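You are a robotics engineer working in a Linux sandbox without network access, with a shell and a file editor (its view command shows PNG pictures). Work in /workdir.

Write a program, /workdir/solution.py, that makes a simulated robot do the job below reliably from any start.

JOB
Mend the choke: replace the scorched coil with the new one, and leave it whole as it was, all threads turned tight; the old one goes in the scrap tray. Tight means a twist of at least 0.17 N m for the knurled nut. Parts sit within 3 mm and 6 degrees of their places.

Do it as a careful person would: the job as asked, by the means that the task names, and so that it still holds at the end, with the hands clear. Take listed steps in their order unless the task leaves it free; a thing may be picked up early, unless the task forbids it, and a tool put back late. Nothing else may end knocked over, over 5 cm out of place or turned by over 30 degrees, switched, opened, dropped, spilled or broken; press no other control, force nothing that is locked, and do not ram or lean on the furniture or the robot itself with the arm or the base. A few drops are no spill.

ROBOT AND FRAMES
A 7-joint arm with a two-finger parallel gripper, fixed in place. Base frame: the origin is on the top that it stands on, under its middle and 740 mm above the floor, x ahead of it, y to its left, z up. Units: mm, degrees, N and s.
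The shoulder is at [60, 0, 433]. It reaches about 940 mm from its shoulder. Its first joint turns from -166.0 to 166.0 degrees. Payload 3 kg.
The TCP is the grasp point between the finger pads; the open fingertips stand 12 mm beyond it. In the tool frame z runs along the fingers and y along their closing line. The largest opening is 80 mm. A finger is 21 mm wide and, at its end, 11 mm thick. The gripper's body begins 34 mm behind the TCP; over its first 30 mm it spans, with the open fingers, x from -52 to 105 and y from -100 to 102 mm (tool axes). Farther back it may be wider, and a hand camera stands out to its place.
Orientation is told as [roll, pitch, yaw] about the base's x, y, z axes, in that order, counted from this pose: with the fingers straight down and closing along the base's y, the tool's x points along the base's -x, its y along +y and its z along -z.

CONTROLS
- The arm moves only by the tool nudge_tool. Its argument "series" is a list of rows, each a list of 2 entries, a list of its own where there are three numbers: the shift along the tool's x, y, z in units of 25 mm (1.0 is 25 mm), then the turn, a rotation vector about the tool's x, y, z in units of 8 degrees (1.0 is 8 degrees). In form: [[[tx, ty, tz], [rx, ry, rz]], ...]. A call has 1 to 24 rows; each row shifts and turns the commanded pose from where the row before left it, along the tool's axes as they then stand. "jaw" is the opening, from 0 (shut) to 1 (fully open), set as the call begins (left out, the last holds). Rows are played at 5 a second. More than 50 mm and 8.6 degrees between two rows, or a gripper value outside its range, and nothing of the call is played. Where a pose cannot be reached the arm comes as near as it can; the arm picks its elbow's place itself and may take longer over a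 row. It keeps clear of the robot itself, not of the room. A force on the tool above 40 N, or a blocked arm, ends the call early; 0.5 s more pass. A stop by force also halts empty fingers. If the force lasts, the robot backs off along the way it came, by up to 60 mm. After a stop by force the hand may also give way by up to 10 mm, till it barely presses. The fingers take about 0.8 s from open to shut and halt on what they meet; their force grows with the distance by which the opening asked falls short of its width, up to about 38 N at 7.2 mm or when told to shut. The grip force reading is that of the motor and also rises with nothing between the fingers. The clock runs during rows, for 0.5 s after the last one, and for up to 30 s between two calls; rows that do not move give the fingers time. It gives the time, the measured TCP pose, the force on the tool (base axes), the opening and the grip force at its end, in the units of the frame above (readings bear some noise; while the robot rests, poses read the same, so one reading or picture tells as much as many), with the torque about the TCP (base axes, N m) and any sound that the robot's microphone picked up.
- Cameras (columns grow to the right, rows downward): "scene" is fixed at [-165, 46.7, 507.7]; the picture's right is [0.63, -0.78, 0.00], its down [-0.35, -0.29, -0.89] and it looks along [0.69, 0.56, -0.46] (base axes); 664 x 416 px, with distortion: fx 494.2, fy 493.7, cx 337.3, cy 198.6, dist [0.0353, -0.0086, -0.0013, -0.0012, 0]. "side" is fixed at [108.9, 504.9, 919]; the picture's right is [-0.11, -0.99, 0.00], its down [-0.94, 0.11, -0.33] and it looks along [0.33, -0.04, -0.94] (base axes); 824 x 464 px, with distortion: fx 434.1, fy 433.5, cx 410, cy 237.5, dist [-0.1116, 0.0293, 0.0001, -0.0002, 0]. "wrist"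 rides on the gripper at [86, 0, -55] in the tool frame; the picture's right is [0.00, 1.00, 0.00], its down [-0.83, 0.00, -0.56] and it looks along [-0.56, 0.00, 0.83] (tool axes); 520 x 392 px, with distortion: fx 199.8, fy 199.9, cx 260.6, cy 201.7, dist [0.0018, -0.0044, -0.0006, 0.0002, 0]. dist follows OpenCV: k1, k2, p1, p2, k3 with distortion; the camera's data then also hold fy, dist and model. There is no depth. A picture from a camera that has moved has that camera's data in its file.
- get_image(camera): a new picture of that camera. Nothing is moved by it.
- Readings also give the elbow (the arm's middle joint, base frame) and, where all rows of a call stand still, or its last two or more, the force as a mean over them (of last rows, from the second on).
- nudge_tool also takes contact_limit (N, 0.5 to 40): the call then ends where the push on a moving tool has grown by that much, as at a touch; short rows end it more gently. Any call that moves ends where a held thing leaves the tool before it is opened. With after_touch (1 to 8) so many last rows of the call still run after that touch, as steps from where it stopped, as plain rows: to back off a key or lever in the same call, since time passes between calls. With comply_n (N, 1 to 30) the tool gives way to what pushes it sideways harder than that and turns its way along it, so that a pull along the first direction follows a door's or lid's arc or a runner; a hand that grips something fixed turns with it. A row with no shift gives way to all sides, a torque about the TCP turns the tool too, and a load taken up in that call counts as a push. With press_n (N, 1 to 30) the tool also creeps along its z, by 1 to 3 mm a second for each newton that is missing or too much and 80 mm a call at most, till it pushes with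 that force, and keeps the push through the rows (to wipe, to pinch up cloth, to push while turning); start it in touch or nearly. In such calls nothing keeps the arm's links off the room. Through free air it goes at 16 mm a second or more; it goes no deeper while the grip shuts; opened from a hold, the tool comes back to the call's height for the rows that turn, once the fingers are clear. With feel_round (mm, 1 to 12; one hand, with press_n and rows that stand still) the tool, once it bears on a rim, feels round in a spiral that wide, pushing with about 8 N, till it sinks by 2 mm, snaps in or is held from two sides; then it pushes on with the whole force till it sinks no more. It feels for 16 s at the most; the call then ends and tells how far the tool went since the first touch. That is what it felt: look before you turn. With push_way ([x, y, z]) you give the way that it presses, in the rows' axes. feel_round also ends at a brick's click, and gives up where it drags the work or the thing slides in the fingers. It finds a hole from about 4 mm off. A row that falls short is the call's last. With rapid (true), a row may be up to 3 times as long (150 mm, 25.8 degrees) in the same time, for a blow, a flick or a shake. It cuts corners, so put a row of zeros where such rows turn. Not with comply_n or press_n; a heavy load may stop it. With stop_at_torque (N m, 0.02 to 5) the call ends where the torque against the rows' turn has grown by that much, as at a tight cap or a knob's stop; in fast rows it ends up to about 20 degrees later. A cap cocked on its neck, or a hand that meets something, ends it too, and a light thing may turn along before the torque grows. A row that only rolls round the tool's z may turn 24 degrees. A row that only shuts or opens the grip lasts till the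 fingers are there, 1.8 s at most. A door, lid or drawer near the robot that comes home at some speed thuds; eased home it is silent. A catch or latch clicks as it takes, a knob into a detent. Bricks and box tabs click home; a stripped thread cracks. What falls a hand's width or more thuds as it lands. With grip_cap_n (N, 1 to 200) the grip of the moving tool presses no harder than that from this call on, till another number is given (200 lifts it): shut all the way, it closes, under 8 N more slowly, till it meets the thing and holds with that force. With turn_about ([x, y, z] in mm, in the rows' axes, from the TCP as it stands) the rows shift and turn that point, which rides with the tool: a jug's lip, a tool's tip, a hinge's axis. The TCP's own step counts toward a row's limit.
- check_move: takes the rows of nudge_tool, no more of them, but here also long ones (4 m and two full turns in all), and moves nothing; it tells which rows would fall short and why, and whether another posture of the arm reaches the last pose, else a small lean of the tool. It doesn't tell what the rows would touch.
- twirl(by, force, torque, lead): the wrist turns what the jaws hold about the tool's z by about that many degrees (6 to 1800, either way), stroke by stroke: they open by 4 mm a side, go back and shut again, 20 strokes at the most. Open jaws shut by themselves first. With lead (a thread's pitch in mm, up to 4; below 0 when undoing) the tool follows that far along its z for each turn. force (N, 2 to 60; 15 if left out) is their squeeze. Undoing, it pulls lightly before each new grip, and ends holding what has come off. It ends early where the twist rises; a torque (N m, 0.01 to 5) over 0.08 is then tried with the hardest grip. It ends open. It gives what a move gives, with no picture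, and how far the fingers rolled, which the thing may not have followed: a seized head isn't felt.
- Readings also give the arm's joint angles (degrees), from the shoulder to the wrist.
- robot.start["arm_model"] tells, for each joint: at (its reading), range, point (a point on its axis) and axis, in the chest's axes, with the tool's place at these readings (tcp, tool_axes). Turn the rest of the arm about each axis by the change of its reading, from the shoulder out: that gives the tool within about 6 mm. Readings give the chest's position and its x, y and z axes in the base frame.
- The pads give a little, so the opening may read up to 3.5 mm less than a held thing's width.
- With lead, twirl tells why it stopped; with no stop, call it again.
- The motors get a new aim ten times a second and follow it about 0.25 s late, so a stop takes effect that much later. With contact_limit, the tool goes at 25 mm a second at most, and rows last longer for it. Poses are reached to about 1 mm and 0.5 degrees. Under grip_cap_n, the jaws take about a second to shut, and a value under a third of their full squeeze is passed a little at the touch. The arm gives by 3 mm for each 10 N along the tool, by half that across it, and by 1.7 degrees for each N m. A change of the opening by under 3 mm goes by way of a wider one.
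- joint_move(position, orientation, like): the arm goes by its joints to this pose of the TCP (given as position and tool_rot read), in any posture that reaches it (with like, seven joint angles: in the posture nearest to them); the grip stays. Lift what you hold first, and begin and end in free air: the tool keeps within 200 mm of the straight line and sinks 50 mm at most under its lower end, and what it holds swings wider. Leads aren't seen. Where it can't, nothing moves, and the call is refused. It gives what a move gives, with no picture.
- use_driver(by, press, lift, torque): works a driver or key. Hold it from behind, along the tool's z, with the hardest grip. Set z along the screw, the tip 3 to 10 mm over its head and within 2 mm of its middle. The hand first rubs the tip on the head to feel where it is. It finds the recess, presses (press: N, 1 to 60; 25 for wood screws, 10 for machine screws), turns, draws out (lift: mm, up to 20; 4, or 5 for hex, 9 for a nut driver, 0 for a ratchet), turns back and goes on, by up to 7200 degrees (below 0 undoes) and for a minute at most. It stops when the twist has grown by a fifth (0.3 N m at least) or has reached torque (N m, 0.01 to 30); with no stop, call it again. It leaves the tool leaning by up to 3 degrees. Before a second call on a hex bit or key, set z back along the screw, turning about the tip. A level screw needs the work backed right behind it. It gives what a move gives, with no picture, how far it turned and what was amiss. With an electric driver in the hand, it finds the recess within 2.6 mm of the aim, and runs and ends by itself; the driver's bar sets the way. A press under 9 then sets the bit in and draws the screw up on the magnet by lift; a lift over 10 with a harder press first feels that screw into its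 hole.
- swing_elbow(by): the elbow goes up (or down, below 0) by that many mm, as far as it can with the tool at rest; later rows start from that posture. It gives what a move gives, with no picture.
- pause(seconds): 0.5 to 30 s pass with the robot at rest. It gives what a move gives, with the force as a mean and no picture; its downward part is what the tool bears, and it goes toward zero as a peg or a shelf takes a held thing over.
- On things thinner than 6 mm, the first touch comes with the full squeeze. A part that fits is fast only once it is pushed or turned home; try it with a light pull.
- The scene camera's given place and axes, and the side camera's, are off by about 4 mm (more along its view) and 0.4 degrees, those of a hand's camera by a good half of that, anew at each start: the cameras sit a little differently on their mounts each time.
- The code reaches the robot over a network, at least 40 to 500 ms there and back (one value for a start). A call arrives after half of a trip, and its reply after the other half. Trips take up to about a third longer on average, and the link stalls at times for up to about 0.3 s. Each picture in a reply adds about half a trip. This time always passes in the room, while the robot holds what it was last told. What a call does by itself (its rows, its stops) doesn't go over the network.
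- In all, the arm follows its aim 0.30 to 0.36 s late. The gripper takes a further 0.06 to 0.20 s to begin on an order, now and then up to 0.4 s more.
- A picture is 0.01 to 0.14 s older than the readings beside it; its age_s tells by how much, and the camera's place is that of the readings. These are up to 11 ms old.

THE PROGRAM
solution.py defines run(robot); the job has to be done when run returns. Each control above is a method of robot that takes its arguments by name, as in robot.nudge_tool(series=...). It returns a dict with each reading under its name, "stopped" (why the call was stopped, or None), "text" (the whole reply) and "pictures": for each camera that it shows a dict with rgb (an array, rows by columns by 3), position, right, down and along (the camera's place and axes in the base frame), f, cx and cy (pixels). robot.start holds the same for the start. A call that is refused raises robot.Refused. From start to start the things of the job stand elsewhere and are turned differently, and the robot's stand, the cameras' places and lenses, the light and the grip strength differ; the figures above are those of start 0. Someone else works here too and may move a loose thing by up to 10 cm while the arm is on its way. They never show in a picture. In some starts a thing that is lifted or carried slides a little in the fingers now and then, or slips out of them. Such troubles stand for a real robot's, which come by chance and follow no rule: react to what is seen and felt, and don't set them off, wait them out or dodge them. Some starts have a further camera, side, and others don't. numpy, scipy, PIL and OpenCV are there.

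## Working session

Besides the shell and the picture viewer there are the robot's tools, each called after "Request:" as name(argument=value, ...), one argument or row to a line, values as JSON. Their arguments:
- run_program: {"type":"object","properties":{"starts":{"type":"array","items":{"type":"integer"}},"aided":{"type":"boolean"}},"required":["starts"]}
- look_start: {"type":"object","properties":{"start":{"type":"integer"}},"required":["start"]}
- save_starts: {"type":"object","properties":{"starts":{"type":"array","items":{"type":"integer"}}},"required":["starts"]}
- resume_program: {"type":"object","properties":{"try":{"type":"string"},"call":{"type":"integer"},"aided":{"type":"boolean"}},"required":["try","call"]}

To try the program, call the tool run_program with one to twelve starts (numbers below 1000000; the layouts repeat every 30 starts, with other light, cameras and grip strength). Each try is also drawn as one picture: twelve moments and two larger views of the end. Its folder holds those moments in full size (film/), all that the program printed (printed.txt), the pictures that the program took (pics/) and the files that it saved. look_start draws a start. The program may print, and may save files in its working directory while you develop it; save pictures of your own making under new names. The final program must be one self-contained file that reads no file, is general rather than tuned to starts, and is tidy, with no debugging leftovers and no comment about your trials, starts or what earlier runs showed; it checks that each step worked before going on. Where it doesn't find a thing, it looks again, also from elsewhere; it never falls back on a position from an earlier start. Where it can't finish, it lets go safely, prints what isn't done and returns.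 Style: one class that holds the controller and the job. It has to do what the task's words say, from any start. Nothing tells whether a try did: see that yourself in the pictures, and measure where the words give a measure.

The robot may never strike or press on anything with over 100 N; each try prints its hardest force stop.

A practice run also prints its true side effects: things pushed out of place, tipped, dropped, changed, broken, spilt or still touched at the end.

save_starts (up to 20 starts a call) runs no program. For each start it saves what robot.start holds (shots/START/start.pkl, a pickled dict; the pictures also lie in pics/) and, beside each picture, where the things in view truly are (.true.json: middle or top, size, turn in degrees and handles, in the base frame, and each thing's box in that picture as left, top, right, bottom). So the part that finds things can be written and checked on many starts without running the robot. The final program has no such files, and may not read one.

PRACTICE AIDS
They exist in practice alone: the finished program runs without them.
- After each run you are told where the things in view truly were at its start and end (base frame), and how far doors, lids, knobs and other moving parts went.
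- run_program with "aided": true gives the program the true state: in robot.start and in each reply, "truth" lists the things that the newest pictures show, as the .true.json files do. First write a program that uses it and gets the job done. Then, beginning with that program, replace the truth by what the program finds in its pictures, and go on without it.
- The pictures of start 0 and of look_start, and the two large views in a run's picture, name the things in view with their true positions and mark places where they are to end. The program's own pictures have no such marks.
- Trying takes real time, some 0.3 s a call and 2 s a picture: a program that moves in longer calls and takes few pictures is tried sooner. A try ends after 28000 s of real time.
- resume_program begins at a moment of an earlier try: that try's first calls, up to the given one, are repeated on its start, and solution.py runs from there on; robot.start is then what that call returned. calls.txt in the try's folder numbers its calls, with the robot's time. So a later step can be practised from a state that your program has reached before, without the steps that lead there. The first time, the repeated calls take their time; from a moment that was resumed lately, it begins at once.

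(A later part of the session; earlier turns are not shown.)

```bash
cd /workdir; sed -n 421,830p dev/p4_job.py
```

```text
            found.score = 0.0
        return found

    def see(self, part, views, centre, reach):
        """Find a part that stands on the bench within reach of a point."""
        tray = part is self.tray
        yaws = [0] if part.round else range(0, 90 if tray else 180, 3)
        poses = candidates(views, placed(part.solids), [(np.eye(4), yaws)], centre, reach,
                           3 if tray else 2, 6, part.tint)
        poses += [part.pose] * (part.place == "bench")
        slack = (6, 6, 0, 0, 0, 0 if part.round else 4)
        taken = relief_of(self.scene(part)) > 6
        fits = [self.weigh_up(part, views, pose, slack) for pose in poses
                if tray or not look_up(taken, spot(pose))]
        fits = [found for found in fits if found.score > (0.3 if tray else 0.42)]
        if not fits:
            return False
        best = max(fits, key=lambda found: found.score - 0.0007 * min(apart(spot(found.pose), centre), 150))
        part.pose, part.place = best.pose, "bench"
        return True

    def locate(self, part, views, centre, reach, *guesses):
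        """The best fits, at different places, of a part that may have come to rest in any way.
        Close by it may lie on anything; what has rolled far is down on the bench.  Glints can
        mislead as to how a round part lies, so those get a second search."""
        relief = relief_of(self.scene(part))
        support = np.minimum(spread(relief, part.length / 2) + 3, 115 if reach < 200 else 5)
        limits = np.dstack([relief - part.width / 2, support])
        slack = (4, 4, 4, 10, 10, 0) if part.round else (4, 4, 4, 10, 3, 3)
        beyond = room(self.bench | self.free)

        def search(centre, reach):
            poses = candidates(views, placed(part.solids), attitudes(part), centre, reach, 2.5, 25,
                               part.tint, limits)
            poses += [pose for pose in (self.seat_of(part), *guesses) if apart(spot(pose), centre) < reach + 15]
            fits = [self.weigh_up(part, views, pose, slack) for pose in poses]
            best = []
            for found in sorted(fits, key=merit, reverse=True):
                point = spot(found.pose)
                if (merit(found) > 0.2 and look_up(beyond, point) < 15
                        and all(apart(point, spot(other.pose)) > 25 for other in best)):
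                    best.append(found)
            return best[:3]

        fits = search(centre, reach)
        if part.round:
            fits = [max([found, *search(spot(found.pose), 20)], key=merit) for found in fits]
        return sorted(fits, key=lambda found: -merit(found) - 0.15 * look_up(self.free, spot(found.pose)))

    def settle(self, part, pose):
        """Note where a part has been found."""
        pose = min(alike(part, pose), key=tilt)
        lowest = apply(pose, part.points)[:, 2].min()
        part.pose, part.place = raised(pose, -lowest if lowest < 2 else 1), "astray"
        if tilt(pose) < 6 and lowest < 2 and pose[2, 3] < 3:
            part.pose, part.place = upright(at_height(spot(pose), 0), heading(pose)), "bench"
        elif tilt(pose) < (8 if part.round else 3) and np.linalg.norm(spot(part.pose) - spot(self.seat_of(part))) < 3.5:
            part.place = "seat"

    def on_seat(self, part, views):
        slack = (2, 2, 2, 0, 0, 0) if part.round else (2, 2, 2, 0, 2, 1)
        found = self.weigh_up(part, views, self.seat_of(part), slack)
        return found.score > 0.35 and np.linalg.norm(spot(found.pose) - spot(self.seat_of(part))) < 3

    def look_over(self, point, height):
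        """Pictures all round from as nearly above a point as the hand can turn freely."""
        clear = self.bench & (radius(GRID) > 330) & (radius(GRID) < 800 - height / 4)
        spots = GRID[clear & ((room(~self.free) > 100) | (height >= OVER_ALL))]
        nearest = spots[np.linalg.norm(spots - at_height(point, 0), axis=1).argmin()]
        return self.look_round(at_height(nearest, height), bearing(nearest) + 5)

    def hunt(self, part):
        """Look for a lost part from above where it last was, then from further up and further off."""
        last = apply(part.pose, part.waist)
        stations = [(last, 165, 140), (last, OVER_ALL, 330), (last, 200, 180)]
        stations += [(around(520, np.clip(bearing(last) + side, -100, 95), 0), OVER_ALL, 350)
                     for side in (0, 40, -40)]
        doubtful = []
        for centre, height, reach in stations:
            views = self.look_over(centre, height)
            for found in self.locate(part, views, centre, reach):
                point = apply(found.pose, part.waist)
                if height > 165 or apart(point, centre) > 70:
                    if merit(found) < (0.25 if height > 165 else 0.3):
                        continue
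                    views = self.look_over(point, 165)
                    found = max(self.locate(part, views, point, 30, found.pose), key=merit, default=None)
                if found and merit(found) > 0.38:
                    self.settle(part, found.pose)
                    return self.recheck_near(part, views)
                doubtful += [found] * bool(found and merit(found) > 0.3)
        if not doubtful:
            raise RuntimeError(f"the {part.name} is nowhere to be seen")
        self.settle(part, min(doubtful, key=lambda found: apart(spot(found.pose), last)).pose)

    def recheck_near(self, part, views):
        """A part that fell or was dragged may have knocked its neighbours aside."""
        for other in self.parts:
            if other.place == "bench" and other is not part and (
                    apart(spot(other.pose), spot(part.pose)) < 60 + (part.length + other.length) / 2):
                self.see(other, views, spot(other.pose), 50)

    def first_bearing(self):
        """Toward the reddest spot in the first pictures, which is likely to be the tray."""
        redness = np.zeros(GRID.shape[:2], np.float32)
        for picture in self.robot.start["pictures"].values():
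            view = view_of(picture)
            r, g, _ = sample(view.image, project(view, GRID + UP * 15), border=cv2.BORDER_CONSTANT).T
            redness += (r > 1.6 * g + 10).T
        redness = cv2.GaussianBlur(redness, (0, 0), 30 / CELL) * (radius(GRID) < 850)
        return float(bearing(GRID.reshape(-1, 3)[redness.argmax()])) if redness.any() else 0.0

    def survey(self):
        """Look all round from above until the choke, the new coil and the tray are found."""
        self.rise(390)
        first = self.first_bearing()
        for towards in np.clip(first + np.array([0, 50, -50, 100, -100]), -100, 95):
            self.swing(around(410, towards, 390))
            views = self.look_round(spot(self.aim), self.yaw())
            self.views += views
            centre = around(500, towards, 0)
            found = self.choke is None and self.search_choke(views, centre, 400, MOUNT_SLACK)
            if found:
                self.choke = found.pose
                self.reseat_camera(found.mount, self.views)
            if self.choke is not None:
                wanted = [part for part in (self.tray, self.new_coil) if part.place == "lost"]
                if all([self.see(part, views, centre, 450) for part in wanted]):
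                    return
        raise RuntimeError("the choke, the new coil and the tray were not all found")

    def study_choke(self):
        """Look at the choke from above and then from several sides: this places it, and the camera
        on the hand.  Parts that were put back may sit a little off, so they are left out."""
        for side in (0, 180, 90):
            point = at_height(spot(self.choke), OVER_ALL)
            self.travel(hand_at(point, self.nearest_yaw(point, self.yaw() + side + np.array([0, 70]))))
            overview = self.look()
            found = self.search_choke([overview], spot(self.choke), 200)
            if found:
                break
        else:
            raise Setback("the choke is not where it was")
        self.choke = found.pose
        views = self.look_round(at_height(spot(self.choke), 175), heading(self.choke))
        put_back = [part for part in self.parts if part.pose is not None and part.place == "seat"]
        covers = [(self.seat_of(part), solid) for part in put_back for solid in part.solids]
        found = fit(views, self.assembly(*put_back), self.choke, (5, 5, 0, 0, 0, 3), covers,
                    MOUNT_SLACK, spans=(14, 8, 4, 2.5))
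        if found.score < 0.42:
            raise Setback("the choke does not look the same from all sides")
        self.choke = found.pose
        self.views += [overview, *views]
        self.reseat_camera(found.mount, self.views)
        return views

    def scorched_leg(self, views):
        """The index of the coil whose winding is darkest."""
        def brightness(coil):
            winding = (ray(np.arange(0, 360, 15))[:, None] * 22 + np.outer([6, 12, 18, 24], UP))
            points = apply(self.choke, winding.reshape(-1, 3) + coil.seat)
            return max(colour_at([view], points[~hidden(points, spot(view.camera), self.scene())])[0]
                       for view in views if abs(wrap(heading(view.tool) - heading(self.choke), 180)) > 45)
        return int(np.argmin([brightness(coil) for coil in self.coils]))

    # -------------------------------------------------------------------------------- planning

    def seat_yaws(self, part):
        """Bars are held lengthwise, and the same way round each time; rings and coils askew,
        which keeps the camera off the studs."""
        point = spot(self.seat_of(part))
        if part.threaded:
            return [float(bearing(point) + ROLL_RANGE[1])]
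        for sides in ([part.facing], (35, 145, 215, 325) if part.round else (0, 180)):
            yaws = [heading(self.choke) + side for side in sides if side is not None]
            yaws = [float(unwound(point, yaw)) for yaw in yaws if roll_left(point, yaw) >= 0]
            if yaws:
                return yaws

    def booked(self, part, rim=CLUTTER):
        """The relief, with the other parts' places and the room that the fingers need there."""
        relief = self.relief(part, rim)
        for other in self.parts:
            pose = other.pose if other.place == "bench" else other.park
            if other is not part and other is not self.tray and pose is not None:
                area = stamp(patch(pose, other.length, other.width)) | stamp(patch(pose, 22, other.width + 30))
                relief = np.maximum(relief, area * np.float32(other.height))
        return relief

    def parking_costs(self, part, in_hand, feet, yaw, reliefs):
        """What speaks against standing a part at these points.  There should be room for the next
        grip too: the usual one, or, till the part is upright, one with the hand leaning either way."""
        hand = standing(part, in_hand, UP * 0, yaw)
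        hands = [(np.inf, hand)]
        if righting(in_hand)[1] > 20:
            hands += [(200, leaning(spot(hand), yaw, pitch)) for pitch in LEAN_RANGE[:, 1]]
        elif not np.allclose(in_hand, inverse(part.grip), atol=0.1):
            hands += [(500, upright(UP * 0, yaw) @ part.grip)]
        own = apply(hand @ in_hand, part.points[::4])
        edge = look_up(room(~self.bench), feet[:, None] + own).min(1)
        cost = np.where(edge < 14, np.inf, 3 * np.maximum(45 - edge, 0))
        for tried in part.tried:
            cost += 160 * (np.linalg.norm((feet - spot(tried))[:, :2], axis=1) < 40)
        cost[roll_left(feet, yaw) < 12 + 0.5 * np.linalg.norm(lean_of(hand))] = np.inf
        for most, pose in hands:
            points = np.vstack([own, apply(pose, underside(part.width + 14, 12))])
            points[:, 2] = np.maximum(points[:, 2] - 3, 0.5)
            cost[overreach(feet + spot(pose), pose[:3, 2]) > 0] += most
            for price, relief in reliefs:
                left = np.isfinite(cost)
                cost[left] += np.where(overlap(relief, feet[left, None] + points) > 0, min(price, most), 0)
        return cost

    def lanes(self, part):
        """Where the bars that come off after a part will pass while it lies on the bench."""
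        lanes = np.zeros(GRID.shape[:2], np.uint8)
        for bar in self.bars:
            if bar.park is not None and bar.seat[2] < part.seat[2]:
                ends = [patch(pose, bar.length, bar.width + 30) for pose in (self.seat_of(bar), bar.park)]
                cv2.fillConvexPoly(lanes, cv2.convexHull(cells(np.vstack(ends))), 5)
        return lanes

    def plan_parking(self, part, in_hand, origin, yaws):
        """A clear spot on the bench near the origin, with a clear way to it and little turning;
        None if there is none."""
        relief = self.booked(part)
        reliefs = [(price, spread(relief, by)) for price, by in ((np.inf, 5), (120, 10), (50, 20))]
        reliefs += [(300, spread(self.booked(part, TALL), 10)), (250, self.lanes(part))]
        feet = GRID[::2, ::2][(self.bench & (relief == 0))[::2, ::2]]
        feet = feet[(radius(feet) > 280) & (radius(feet) < 750)]
        cost = np.linalg.norm(feet - at_height(origin, 0), axis=1)
        cost += 3 * np.abs(radius(feet) - radius(feet).clip(330, 660))
        for blocked, wanted, price in ((~self.free, 100, 4), (relief_of(self.loose(part)) > 16, 50, 2)):
            way = look_up(room(blocked), np.linspace(origin, feet, 12))
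            cost += price * np.maximum(min(way[0, 0], wanted) - way.min(0), 0)
        best = (np.inf, None)
        for yaw in sorted(yaws[0] + np.arange(0, 360, 15), key=lambda yaw: abs(wrap(yaw - yaws[0]))):
            total = cost + 0.8 * np.min([np.abs(unwound(feet, yaw) - other) for other in yaws], axis=0)
            near = total < best[0]
            if near.any():
                total = total[near] + self.parking_costs(part, in_hand, feet[near], yaw, reliefs)
                if total.min() < best[0]:
                    best = (total.min(), upright(feet[near][total.argmin()], yaw))
        return best[1]

    def plan_layout(self, ring):
        """Places for all that comes off.  The last bar to come off gets the nearest one, so that
        nothing is carried over the others; on a crowded bench the longest goes first."""
        for bars in (self.bars[::-1], self.bars):
            parts = [*bars, ring, *self.nuts]
            for part in parts:
                part.park = None
            for part in parts:
                part.park = self.plan_parking(part, inverse(part.grip), spot(self.seat_of(part)),
                                              self.seat_yaws(part))
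            if all(part.park is not None for part in parts):
                return
        raise RuntimeError("there is no room on the bench for the parts")

    def find_parking(self, part, in_hand, hand):
        """Keep a part's place if it suits this grip, or else take another; False if there is none."""
        if part.park is None or self.parking_costs(part, in_hand, spot(part.park)[None], heading(part.park),
                                                   [(np.inf, self.booked(part))])[0] > 150:
            park = self.plan_parking(part, in_hand, spot(hand), [yaw_of(hand)])
            if park is None:
                return False
            part.park = park
        return True

    def plan_grasp(self, part):
        """The grasp that is clear of other things and does most to get the part upright.  A makeshift
        one needs a place where the part can be put down again.  None if there is no such grasp."""
        relief, wide = self.relief(part, 0), spread(self.relief(part, TALL), 10)
        usual = heading(part.park) if part.park is not None else self.yaw()
        options = []
        for grasp in grasps(part):
            points = apply(grasp.hand, underside(round(grasp.width) + 14))
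            lift = max(overlap(relief, points) + 1.5, 0)
            grasp.hand = raised(grasp.hand, lift)
            grasp.price += (2 * righting(inverse(grasp.hand) @ grasp.pose)[1] + 20 * (overlap(wide, points) > lift)
                            + 0.04 * abs(wrap(yaw_of(grasp.hand) - usual)) + failures(part, grasp.hand))
            if lift <= grasp.leeway and grasp.price < 600 and not overreach(spot(grasp.hand), grasp.hand[:3, 2]):
                options.append(grasp)
        for grasp in sorted(options, key=lambda grasp: grasp.price)[:4]:
            if grasp.kind == "usual" or self.find_parking(part, inverse(grasp.hand) @ grasp.pose, grasp.hand):
                return grasp
        return None

    def fingertips(self, part, tips, yaws, reliefs):
        """The poses of the shut fingers, with their end at one of these points (best the first),
        that are least in the way, and a price for each."""
        options = []
        for tip, yaw, pitch in product(tips, yaws, range(-30, 46, 15)):
            if roll_left(tip, yaw) > 25:
                hand = reachable(leaning(tip + 12 * UP, yaw, pitch))
                hand[:3, 3] += tip - apply(hand, [-10 * np.sign(pitch), 0, 12])
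                hard, soft = (max(overlap(relief, apply(hand, underside(0))), 0) for relief in reliefs)
                price = 0.6 * tilt(hand @ frame(UP * 0, FINGERS_DOWN)) + apart(tip, tips[0]) + failures(part, hand)
                if hard < 30 and overreach(spot(hand), hand[:3, 2]) < 3:
                    options.append((price + 10 * hard + min(soft, 40), hand))
        return sorted(options, key=lambda option: option[0])[:6]

    def crowding(self, part, shifts):
        """What would speak against gripping a part after each of these shifts."""
        relief, waist = spread(self.relief(part, 0), 5), apply(part.pose, part.waist)
        cost = np.full(shifts.shape[:-1], 300.0)
        options = list(grasps(part))
        for grasp in options[::1 + len(options) // 250]:
            points = apply(raised(grasp.hand, grasp.leeway - 1.5), underside(round(grasp.width) + 14, 10))
            better = (cost > grasp.price) & (overreach(spot(grasp.hand) + shifts, grasp.hand[:3, 2]) == 0)
            clear = overlap(relief, shifts[better][:, None] + points) <= 0
            cost[better] = np.where(clear, grasp.price, cost[better])
        cost -= 0.7 * np.minimum(look_up(room(relief > waist[2]), waist + shifts), 90)
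        return cost + 3 * np.maximum(40 - look_up(room(~self.bench), waist + shifts), 0)

    def plan_drag(self, part):
        """How the shut fingers can bring a part to where they get round it: by pressing on its top,
        which works best across a bar, or by pushing from behind."""
        reliefs = [self.relief(part, 0), spread(self.relief(part, TALL), 10)]
        own, waist = apply(part.pose, part.points), apply(part.pose, part.waist)
        on_top = self.fingertips(part, tops(part), range(0, 360, 15), reliefs)
        ways, lengths = np.arange(0, 360, 15), np.arange(0, 151, 10)
        shifts = lengths[:, None] * ray(heading(part.pose) + ways)[:, None]
        costs = self.crowding(part, shifts)
        costs = (costs + np.roll(costs, 1, 1) + np.roll(costs, 2, 1)) / 3 + 0.3 * lengths
        costs[:, :3] = np.inf
        best = Record(cost=np.inf)
        for way, steps, cost in zip(ways, shifts, costs):
            facing = heading(part.pose) + way
            lengthwise = 1 if part.threaded else abs(ray(way)[0]) * (not part.round)
            options = [(price + 20 + 90 * lengthwise, hand, 0) for price, hand in on_top]
            if part.round or way % 90 == 0:
                behind = waist + ray(facing) * (((own - waist) @ ray(facing)).min() - 20)
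                options += [(price, hand, 8) for price, hand in self.fingertips(
                    part, [at_height(behind, own[:, 2].min() + 3)], facing + np.arange(0, 360, 90), reliefs)]
            mark = upright(waist, facing)
            for price, hand, gap in options:
                points = np.vstack([own + UP, apply(hand, underside(0))])
                clashes = (look_up(reliefs[0], steps[:, None] + points) > points[:, 2]).sum(1)
                blocked = (clashes > clashes[0] + 2) | (overreach(spot(hand) + steps, hand[:3, 2]) > 3)
                total = cost + price + failures(part, mark) + 250 * np.maximum.accumulate(blocked)
                if total.min() < best.cost:
                    best = Record(cost=total.min(), hand=hand, mark=mark, gap=gap, shift=steps[total.argmin()])
        if best.cost == np.inf:
            raise RuntimeError(f"the {part.name} lies where the fingers cannot get at it")
        part.tried += [best.hand, best.mark]
        return best

    def nuts_in_reach(self, centres, yaw, spare=0):
        reach = np.array([radius(centres + ray(yaw) * x) for x in STUDS])
        return (reach.min(0) >= NUT_REACH[0] + spare) & (reach.max(0) <= NUT_REACH[1] - spare)

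    def plan_slide(self):
        """Two poses of the choke, after a swing about one end and after a straight shift, that
        bring both nuts within reach by a short and clear way."""
        low, high = room(~self.bench | (relief_of(self.loose()) > 0)), room(~self.free)
        rim = loop(rectangle(240, 84), 0)[::3, :3]
        least = min(look_up(low, apply(self.choke, rim)).min(), 14)
        best = (np.inf, None)
        for end, twist in product((-120, 120), range(-60, 61, 10)):
            swing = [pivoted(self.choke, [end, 0, 0], UP * twist * share) for share in np.linspace(0, 1, 6)]
            origin, facing = spot(swing[-1]), heading(swing[-1])
            goals = plan_grid(origin, 160, 8).reshape(-1, 3)
            goals = goals[self.nuts_in_reach(goals, facing, 12)]
            if len(goals) and all(look_up(low, apply(pose, rim)).min() >= least for pose in swing):
                left = np.array([look_up(low, share * (goals - origin)[:, None] + apply(swing[-1], rim)).min(1)
                                 for share in (0.2, 0.4, 0.6, 0.8, 1)])
                headroom = np.min([look_up(high, goals + ray(facing) * x) for x in STUDS], axis=0)
                cost = (np.linalg.norm(goals - origin, axis=1) + 2.5 * abs(twist) + 30 * bool(twist)
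                        + 2 * np.maximum(30 - left[-1], 0) + 4 * np.maximum(60 - headroom, 0))
                cost[left.min(0) < least] = np.inf
                if cost.min() < best[0]:
                    best = (cost.min(), [swing[-1], upright(goals[cost.argmin()], facing)])
        if best[1] is None:
            raise RuntimeError("there is no room to bring the nuts within reach")
        return best[1]

    # -------------------------------------------------------------------------------- handling

    def haul(self, way, along):
        """Slide the whole choke through these poses by one place on its clamp bar, taking some of
        its weight; a little more on the way out, where the arm sags as it pushes."""
        grips = [frame([along, 0, 94], turn(UP * side) @ FINGERS_DOWN) for side in (0, 180)]
        grip = max(grips, key=lambda grip: min(
            10, *(roll_left(spot(pose @ grip), yaw_of(pose @ grip)) for pose in way))
            - 0.01 * abs(yaw_of(way[0] @ grip) - self.yaw()))
        self.travel(lifted_to(way[0] @ grip, 160), jaw=0.55)
        self.check_choke(self.look())
        self.glide(raised(way[0] @ grip, 30), step=20)
        if self.lower(way[0] @ grip, 6, force=6, fine=4):
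            raise Setback("the fingers met something beside the clamp bar")
        self.set_jaw(0)
        if abs(self.reading["opening"] - 24) > 4:
            raise Setback("the fingers missed the clamp bar")
        lift = 11 if radius(spot(way[-1] @ grip)) > radius(spot(self.aim)) else 9
        gripped, poses = self.tool(), route(self.aim, raised(way[0] @ grip, 9), 3)
        for pose in way[1:]:
            poses += route(poses[-1], raised(pose @ grip, lift), 6)
        self.play(poses)
        self.move(lifted_to(self.aim, 94), 3)
        moved = self.tool() @ inverse(gripped) @ self.choke
        self.choke = upright(at_height(spot(moved), 0), heading(moved))
        self.set_jaw(44)
        self.rise(160)
        self.study_choke()

    def slide(self, goal):
        """Swing the choke by the end that has further to go, and then shift it by its middle."""
        twist = wrap(heading(goal) - heading(self.choke))
        if abs(twist) > 4:
```

```bash
cd /workdir; sed -n 831,1226p dev/p4_job.py
```

```text
            ways = np.linalg.norm(apply(goal, STUD_FEET) - apply(self.choke, STUD_FEET), axis=1)
            side = np.sign(ways[1] - ways[0])
            self.haul([pivoted(self.choke, [-120 * side, 0, 0], UP * by)
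                       for by in np.linspace(0, twist + np.sign(twist), 9)], 65 * side)
        shift = spot(goal) - spot(self.choke)
        if np.linalg.norm(shift) > 6:
            way = [self.choke, frame(shift + 4 * shift / np.linalg.norm(shift)) @ self.choke]
            reach = {x: radius([apply(pose, [x, 0, 0]) for pose in way]) for x in range(-45, 46, 15)}
            self.haul(way, min(reach, key=lambda x: abs(x) + 10 * np.abs(reach[x] - reach[x].clip(320, 765)).sum()))

    def bring_in_reach(self):
        if not self.nuts_in_reach(spot(self.choke), heading(self.choke)):
            for goal in self.plan_slide():
                self.trail.append(self.choke)
                self.slide(goal)
            if not self.nuts_in_reach(spot(self.choke), heading(self.choke)):
                raise Setback("the choke did not slide all the way")

    def slide_back(self):
        """Return the choke along the way it came."""
        while len(self.trail) > 1:
            self.slide(self.trail[-1])
            self.trail.pop()
        for home in self.trail * 3:
            self.slide(home)
        if any(apart(spot(self.choke), spot(home)) > 25 for home in self.trail):
            raise Setback("the choke did not slide all the way")

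    def close_on(self, part, hand, least, most):
        """Go down round a part and grip it; its width should be between two values."""
        if not self.lower(hand, 4, force=5):
            self.home_in(hand)
        elif self.aim[2, 3] > hand[2, 3] + 3:
            raise Setback(f"the fingers came down on something at the {part.name}")
        self.set_jaw(0)
        if not least - 3 < self.reading["opening"] < most + 1.8:
            raise Setback(f"the fingers did not close on the {part.name}")

    def take(self, part, hand, pose):
        """Note how a part lies in the hand; the pads have centred and squared it."""
        self.in_hand = inverse(hand) @ pose
        self.in_hand[::2, 3] = spot(inverse(self.tool()) @ pose)[::2]
        self.held, self.held_width, part.place = part, self.reading["opening"], "hand"
        self.held_as_usual = True

    def release(self, place):
        part = self.held
        part.pose, part.place, self.held = self.tool() @ self.in_hand, place, None
        self.set_jaw(self.held_width + 14)

    def foot_height(self):
        return apply(self.tool() @ self.in_hand, self.held.points)[:, 2].min()

    def reach_for_seated(self, part, yaw):
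        """Hover over a part on the choke, check that all is in place, and grip it."""
        pose = upright(spot(self.seat_of(part)), yaw)
        self.travel(lifted_to(pose @ part.grip, 160), jaw=(part.width + 14) / 80)
        self.check_choke(self.look())
        self.close_on(part, pose @ part.grip, part.width, part.width)
        return pose

    def lift_off(self, part):
        wanted = unwound(spot(part.park), heading(part.park)) if part.park is not None else self.yaw()
        yaw = min(self.seat_yaws(part), key=lambda yaw: abs(yaw - wanted))
        pose = self.reach_for_seated(part, yaw)
        self.take(part, pose @ part.grip, pose)
        part.facing = round(yaw - heading(self.choke))
        if not self.move(raised(self.aim, part.entry - part.seat[2] + 8), 5, contact_limit=20):
            raise Setback(f"the {part.name} is stuck")

    def nut_is_fast(self):
        """Try the gripped nut with a light pull, and go back if it holds."""
        start, height = self.aim, self.reading["position"][2]
        self.move(raised(start, 5), 2.5)
        self.play([self.aim] * 3)
        pull = -self.reading.get("mean force", self.reading["force"])[2]
        fast = pull > 3.5 or self.reading["position"][2] < height + 1.2
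        if fast:
            self.move(start, 4)
        return fast

    def unscrew(self, nut):
        stroke = np.ptp(ROLL_RANGE)
        yaw = self.seat_yaws(nut)[0] - stroke
        self.reach_for_seated(nut, yaw)
        for _ in range(14):
            self.roll(stroke, lead=min(stroke / 360, THREAD - nut.off), jaw=0)
            nut.off = min(nut.off + stroke / 360, THREAD)
            if abs(self.reading["opening"] - nut.width) > 3:
                raise Setback("the fingers lost the nut")
            if nut.off == THREAD and not self.nut_is_fast():
                self.take(nut, self.tool(), self.tool() @ inverse(nut.grip))
                self.glide(raised(self.aim, 10), step=5)
                return
            self.roll(yaw - self.yaw(), jaw=(nut.width + 12) / 80)
        raise RuntimeError("a nut does not come off")

    def drag(self, part):
        """Move a part out from where the fingers cannot get round it."""
        plan = self.plan_drag(part)
        part.place = "lost"
        self.travel(lifted_to(plan.hand, max(plan.hand[2, 3] + 60, OVER_CHOKE)), jaw=0)
        self.lower(raised(plan.hand, 0 if plan.gap else -8), 14, force=4)
        if abs(self.aim[2, 3] - plan.hand[2, 3]) < 5:
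            push = dict(press_n=10, push_way=(-self.aim[2, :3]).round(4).tolist())
            if plan.gap:
                push = dict(contact_limit=15)
            self.play([self.aim] * 5, **push)
            self.move(frame(plan.shift * (1 + plan.gap / np.linalg.norm(plan.shift))) @ self.aim, 5, **push)
            part.pose = frame(plan.shift) @ part.pose
        self.glide(raised(self.aim, 20), step=5)
        raise Setback(f"the fingers cannot get round the {part.name}")

    def look_closely(self, part, grasp):
        """Correct a grasp of a part on the bench by a picture from just above it."""
        if not self.see(part, [self.look()], spot(grasp.pose), 130):
            part.place = "lost"
            raise Setback(f"the {part.name} is not where it was")
        pose = min(alike(part, part.pose), key=lambda pose: np.abs(pose - grasp.pose)[:3, :3].max())
        if part.round:
            pose = frame(spot(pose), grasp.pose[:3, :3])
        change = pose @ inverse(grasp.pose)
        if apart(spot(pose), spot(grasp.pose)) > 12 or abs(heading(change)) > 8:
            raise Setback(f"the {part.name} had moved")
        grasp.hand, grasp.pose = change @ grasp.hand, pose

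    def pick_up(self, part):
        grasp = self.plan_grasp(part)
        if grasp is None:
            self.drag(part)
        part.tried.append(grasp.hand)
        self.travel(raised(grasp.hand, 85), jaw=min((grasp.width + 14) / 80, 1))
        if part.place == "bench":
            self.look_closely(part, grasp)
        part.place = "lost"
        self.close_on(part, grasp.hand, part.height if grasp.kind == "rough" else grasp.width, grasp.width)
        self.take(part, grasp.hand, grasp.pose)
        self.held_as_usual = grasp.kind == "usual"
        if not self.move(raised(self.aim, 25), 5, contact_limit=15):
            self.release("lost")
            raise Setback(f"the {part.name} is caught")
        if self.held_as_usual:
            part.tried.pop()

    def take_up(self, part):
        """Get a part into the fingers, wherever it is."""
        if part.place == "lost":
            self.hunt(part)
        if part.place == "seat":
            self.unscrew(part) if part.threaded else self.lift_off(part)
        elif part.place != "hand":
            self.pick_up(part)

    def set_down(self, foot, yaw):
        """Lower the held part until it stands; True if that is at the expected height.  One that is
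        held anyhow may hang askew, so it is pressed flat."""
        goal = standing(self.held, self.in_hand, foot, yaw)
        if self.aim[2, 3] > goal[2, 3] + 50:
            self.glide(raised(goal, 42), step=20)
        touched = self.lower(raised(goal, -8), 17)
        if touched and not self.held_as_usual and self.foot_height() > foot[2] + 5:
            self.move(goal, 2, contact_limit=8)
        return touched and abs(self.foot_height() - foot[2]) < (8.5 if self.held_as_usual else 25)

    def set_aside(self):
        """Stand the held part on the bench.  After a makeshift grip that is a setback, since the
        part has to be looked at and taken anew."""
        part = self.held
        if not self.find_parking(part, self.in_hand, self.aim):
            raise RuntimeError(f"there is no room on the bench for the {part.name}")
        foot, yaw = spot(part.park), heading(part.park)
        try:
            self.carry(standing(part, self.in_hand, foot, yaw))
            if not self.set_down(foot, yaw):
                self.held_as_usual = False
                raise Setback(f"the bench is not clear for the {part.name}")
        except Setback:
            part.tried += [part.park] * bool(self.held)
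            raise
        if not self.held_as_usual:
            self.release("lost")
            raise Setback(f"the {part.name} needs a new grip")
        self.release("bench")
        part.pose = upright(at_height(spot(part.pose), 0), heading(part.pose))

    def is_down(self):
        """Whether the held part is on its seat.  One that seems a little high may only have slid
        in the fingers, which a picture tells."""
        part, seat = self.held, self.seat_of(self.held)
        high = self.foot_height() - seat[2, 3]
        if not 3 < high < 10:
            return abs(high) <= 3
        views = [self.look()]
        down, up = (fit(views, placed(part.solids), pose, (1, 1, 0.7, 0, 0, 0.3), self.scene(), spans=(4, 2.5))
                    for pose in (seat, lifted_to(seat, part.entry)))
        return down.score > max(up.score, 0.3)

    def insert(self):
        """Put the held part over its posts and down on its seat."""
        part = self.held
        part.off = THREAD * part.threaded
        foot = spot(self.seat_of(part))
        yaw = min(self.seat_yaws(part), key=lambda yaw: abs(yaw - self.yaw()))
        self.carry(standing(part, self.in_hand, foot, yaw))
        for along, across, twist in ATTEMPTS[:3 if part.round else None]:
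            goal = standing(part, self.in_hand, foot + ray(yaw) * along + ray(yaw + 90) * across, yaw + twist)
            entry = raised(goal, part.entry - foot[2])
            self.glide(raised(entry, 10), step=10)
            self.home_in(raised(entry, 10))
            touched = self.lower(raised(entry, -4), 10, force=2, fine=1)
            if not touched or self.foot_height() < part.entry - 2.5:
                touched = self.lower(raised(goal, -8), 15, force=6)
            if not touched:
                break
            if part.round and self.foot_height() > foot[2] + 3:
                self.play([self.aim] * 2, press_n=8, feel_round=4)
            if self.is_down():
                return
            self.glide(lifted_to(self.aim, entry[2, 3] + 10), step=5)
        self.set_aside()
        self.study_choke()
        raise Setback(f"the {part.name} does not go over its posts")

    def turn_nut(self, nut, turns):
        """Run the gripped nut down by so many turns, taking a new grip where the wrist's range ends."""
        goal = nut.off - turns
        while nut.off > goal + 0.01:
            low, high = bearing(spot(self.aim)) + np.array(ROLL_RANGE)
            by = min((nut.off - goal) * 360, high - low)
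            if self.yaw() - low < by - 1:
                self.roll(30 * ((high - self.yaw() + 1) // 30), jaw=(nut.width + 12) / 80)
                by = min(by, self.yaw() - low + 1)
            before = self.yaw()
            self.roll(-by, lead=-by / 360, jaw=0)
            if abs(self.reading["opening"] - nut.width) > 3 or before - self.yaw() < 1:
                raise Setback("the fingers lost the nut")
            nut.off -= (before - self.yaw()) / 360

    def creep(self, nut, twist):
        """Turn the gripped nut on in small steps until it has twice resisted with this twist, or
        until the pads only slip on it."""
        felt = [0.0]
        while sum(np.array(felt) > twist) < 2 and sum(np.array(felt) > 0.21) < 14:
            if len(felt) > 150:
                raise RuntimeError("a nut does not get tight")
            if self.yaw() - bearing(spot(self.aim)) < ROLL_RANGE[0] + 8:
                self.roll(270, lead=-0.5, jaw=(nut.width + 12) / 80)
                self.set_jaw(0)
            step = 7 if felt[-1] < 0.1 else 3
            self.roll(-step)
            nut.off = max(nut.off - step / 360, 0)
            felt.append(self.reading["torque"][2])

    # ------------------------------------------------------------------------------------- job

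    def persist(self, step, *arguments):
        """Each step starts from whatever state it finds, so after a setback it is simply redone."""
        for _ in range(20):
            try:
                return step(*arguments)
            except Setback as setback:
                reason = setback
                self.back_off()
        raise RuntimeError(reason)

    def back_off(self):
        """Open the empty fingers and lift them clear."""
        with suppress(Setback):
            if not self.held:
                self.set_jaw(max(self.reading["opening"] + 14, 40))
            self.rise(OVER_CHOKE + 20)
        with suppress(Setback):
            self.untwist()

    def fetch(self, part):
        """Get a part into the fingers in the usual way, with a new grip if need be."""
        self.take_up(part)
        if not self.held_as_usual:
            self.set_aside()

    def take_off(self, part):
        self.take_up(part)
        self.set_aside()

    def scrap(self, coil):
        self.fetch(coil)
        for _ in range(3):
            middle = spot(self.tray.pose)
            shift = np.clip(radius(middle).clip(300, 750) - radius(middle), -18, 18)
            foot = around(radius(middle) + shift, bearing(middle), 4)
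            relief = spread(self.relief(self.tray), 15)
            hands = [reachable(standing(coil, self.in_hand, foot, yaw)) for yaw in self.yaw() + np.arange(0, 360, 15)
                     if roll_left(foot, yaw) > 10]
            hand = min(hands, key=lambda hand: (
                abs(yaw_of(hand) - self.yaw()) + 20 * max(overlap(relief, apply(hand, underside(58, 10))), 0)
                + 4 * max(220 - radius(spot(hand @ self.mount)), 0) + 5 * failures(coil, hand)))
            self.carry(hand, floor=70)
            if not self.see(self.tray, [self.look()], middle, 130):
                self.set_aside()
                self.see(self.tray, self.look_over(middle, OVER_ALL), middle, 300)
                raise Setback("the tray had moved")
            if apart(spot(self.tray.pose), middle) < 6:
                if not self.set_down(foot, yaw_of(hand)):
                    coil.tried.append(hand)
                    raise Setback("the coil did not reach the tray's floor")
                self.release("tray")
                self.rise(110)
                if self.weigh_up(coil, [self.look()], coil.pose, (4, 4, 3, 0, 0, 0)).score < 0.3:
                    coil.place = "lost"
                    raise Setback("the coil does not stand in the tray")
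                coil.park = None
                return
        raise Setback("the tray does not stay in its place")

    def put_on(self, part):
        if part.place == "lost":
            self.hunt(part)
        if part.place == "seat" and not part.threaded:
            return
        self.fetch(part)
        self.insert()
        if part.threaded:
            part.place, self.held = "seat", None
            self.turn_nut(part, THREAD - 0.3)
            if not self.nut_is_fast():
                self.take(part, self.tool(), self.tool() @ inverse(part.grip))
                raise Setback("the nut has not caught its thread")
            self.set_jaw(part.width + 14)
        else:
            self.release("seat")
            self.rise(160)
            if not self.on_seat(part, [self.look()]):
                part.place = "lost"
                raise Setback(f"the {part.name} is not on its seat")
        part.park = None

    def tighten(self, nut, twist):
        self.reach_for_seated(nut, self.seat_yaws(nut)[0])
        self.creep(nut, twist)
        self.set_jaw(nut.width + 14)

    def steps(self):
        """The job, step by step; each is named before it is done."""
        yield "finding the choke, the new coil and the tray"
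        self.persist(self.survey)
        leg = self.scorched_leg(self.persist(self.study_choke))
        self.bench, self.free = map_bench(self.views, self.scene(), spot(self.choke))
        old_coil, ring = self.coils[leg], self.rings[leg]
        old_coil.name, self.new_coil.seat = "scorched coil", old_coil.seat
        yield "bringing both nuts within reach"
        self.persist(self.bring_in_reach)
        self.plan_layout(ring)
        for part in (*self.nuts, *self.bars, ring):
            yield f"taking off the {part.name}"
            self.persist(self.take_off, part)
        yield "putting the scorched coil in the tray"
        self.persist(self.scrap, old_coil)
        self.persist(self.study_choke)
        for part in (self.new_coil, ring, *reversed(self.bars), *self.nuts):
            yield f"putting on the {part.name}"
            self.persist(self.put_on, part)
        yield "tightening the nuts"
        first, second = self.nuts
        for nut, twist in ((second, 0.12), (first, TIGHT), (second, TIGHT), (first, TIGHT - 0.04)):
            self.persist(self.tighten, nut, twist)
        yield "sliding the choke back to its place"
        self.persist(self.slide_back)

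    def let_go(self):
        """Put down what is held, on the spot if it will go nowhere else, and lift the fingers clear."""
        for _ in range(3):
            with suppress(Setback, RuntimeError):
                if self.held:
                    self.set_aside()
            self.back_off()
        if self.held:
            self.lower(lifted_to(self.aim, 12), 30)
            self.release("lost")
        self.rise(260)

    def run(self):
        doing = None
        try:
            for doing in self.steps():
                pass
            print("The choke is mended and the scorched coil is in the tray.")
        except (RuntimeError, self.robot.Refused) as trouble:
            print(f"Not done: {doing}, and all that follows it: {trouble}.")
        try:
            self.persist(self.let_go)
        except (RuntimeError, self.robot.Refused) as trouble:
            print(f"The hand could not be put safely away: {trouble}.")


def run(robot):
    ChokeRepair(robot).run()
```

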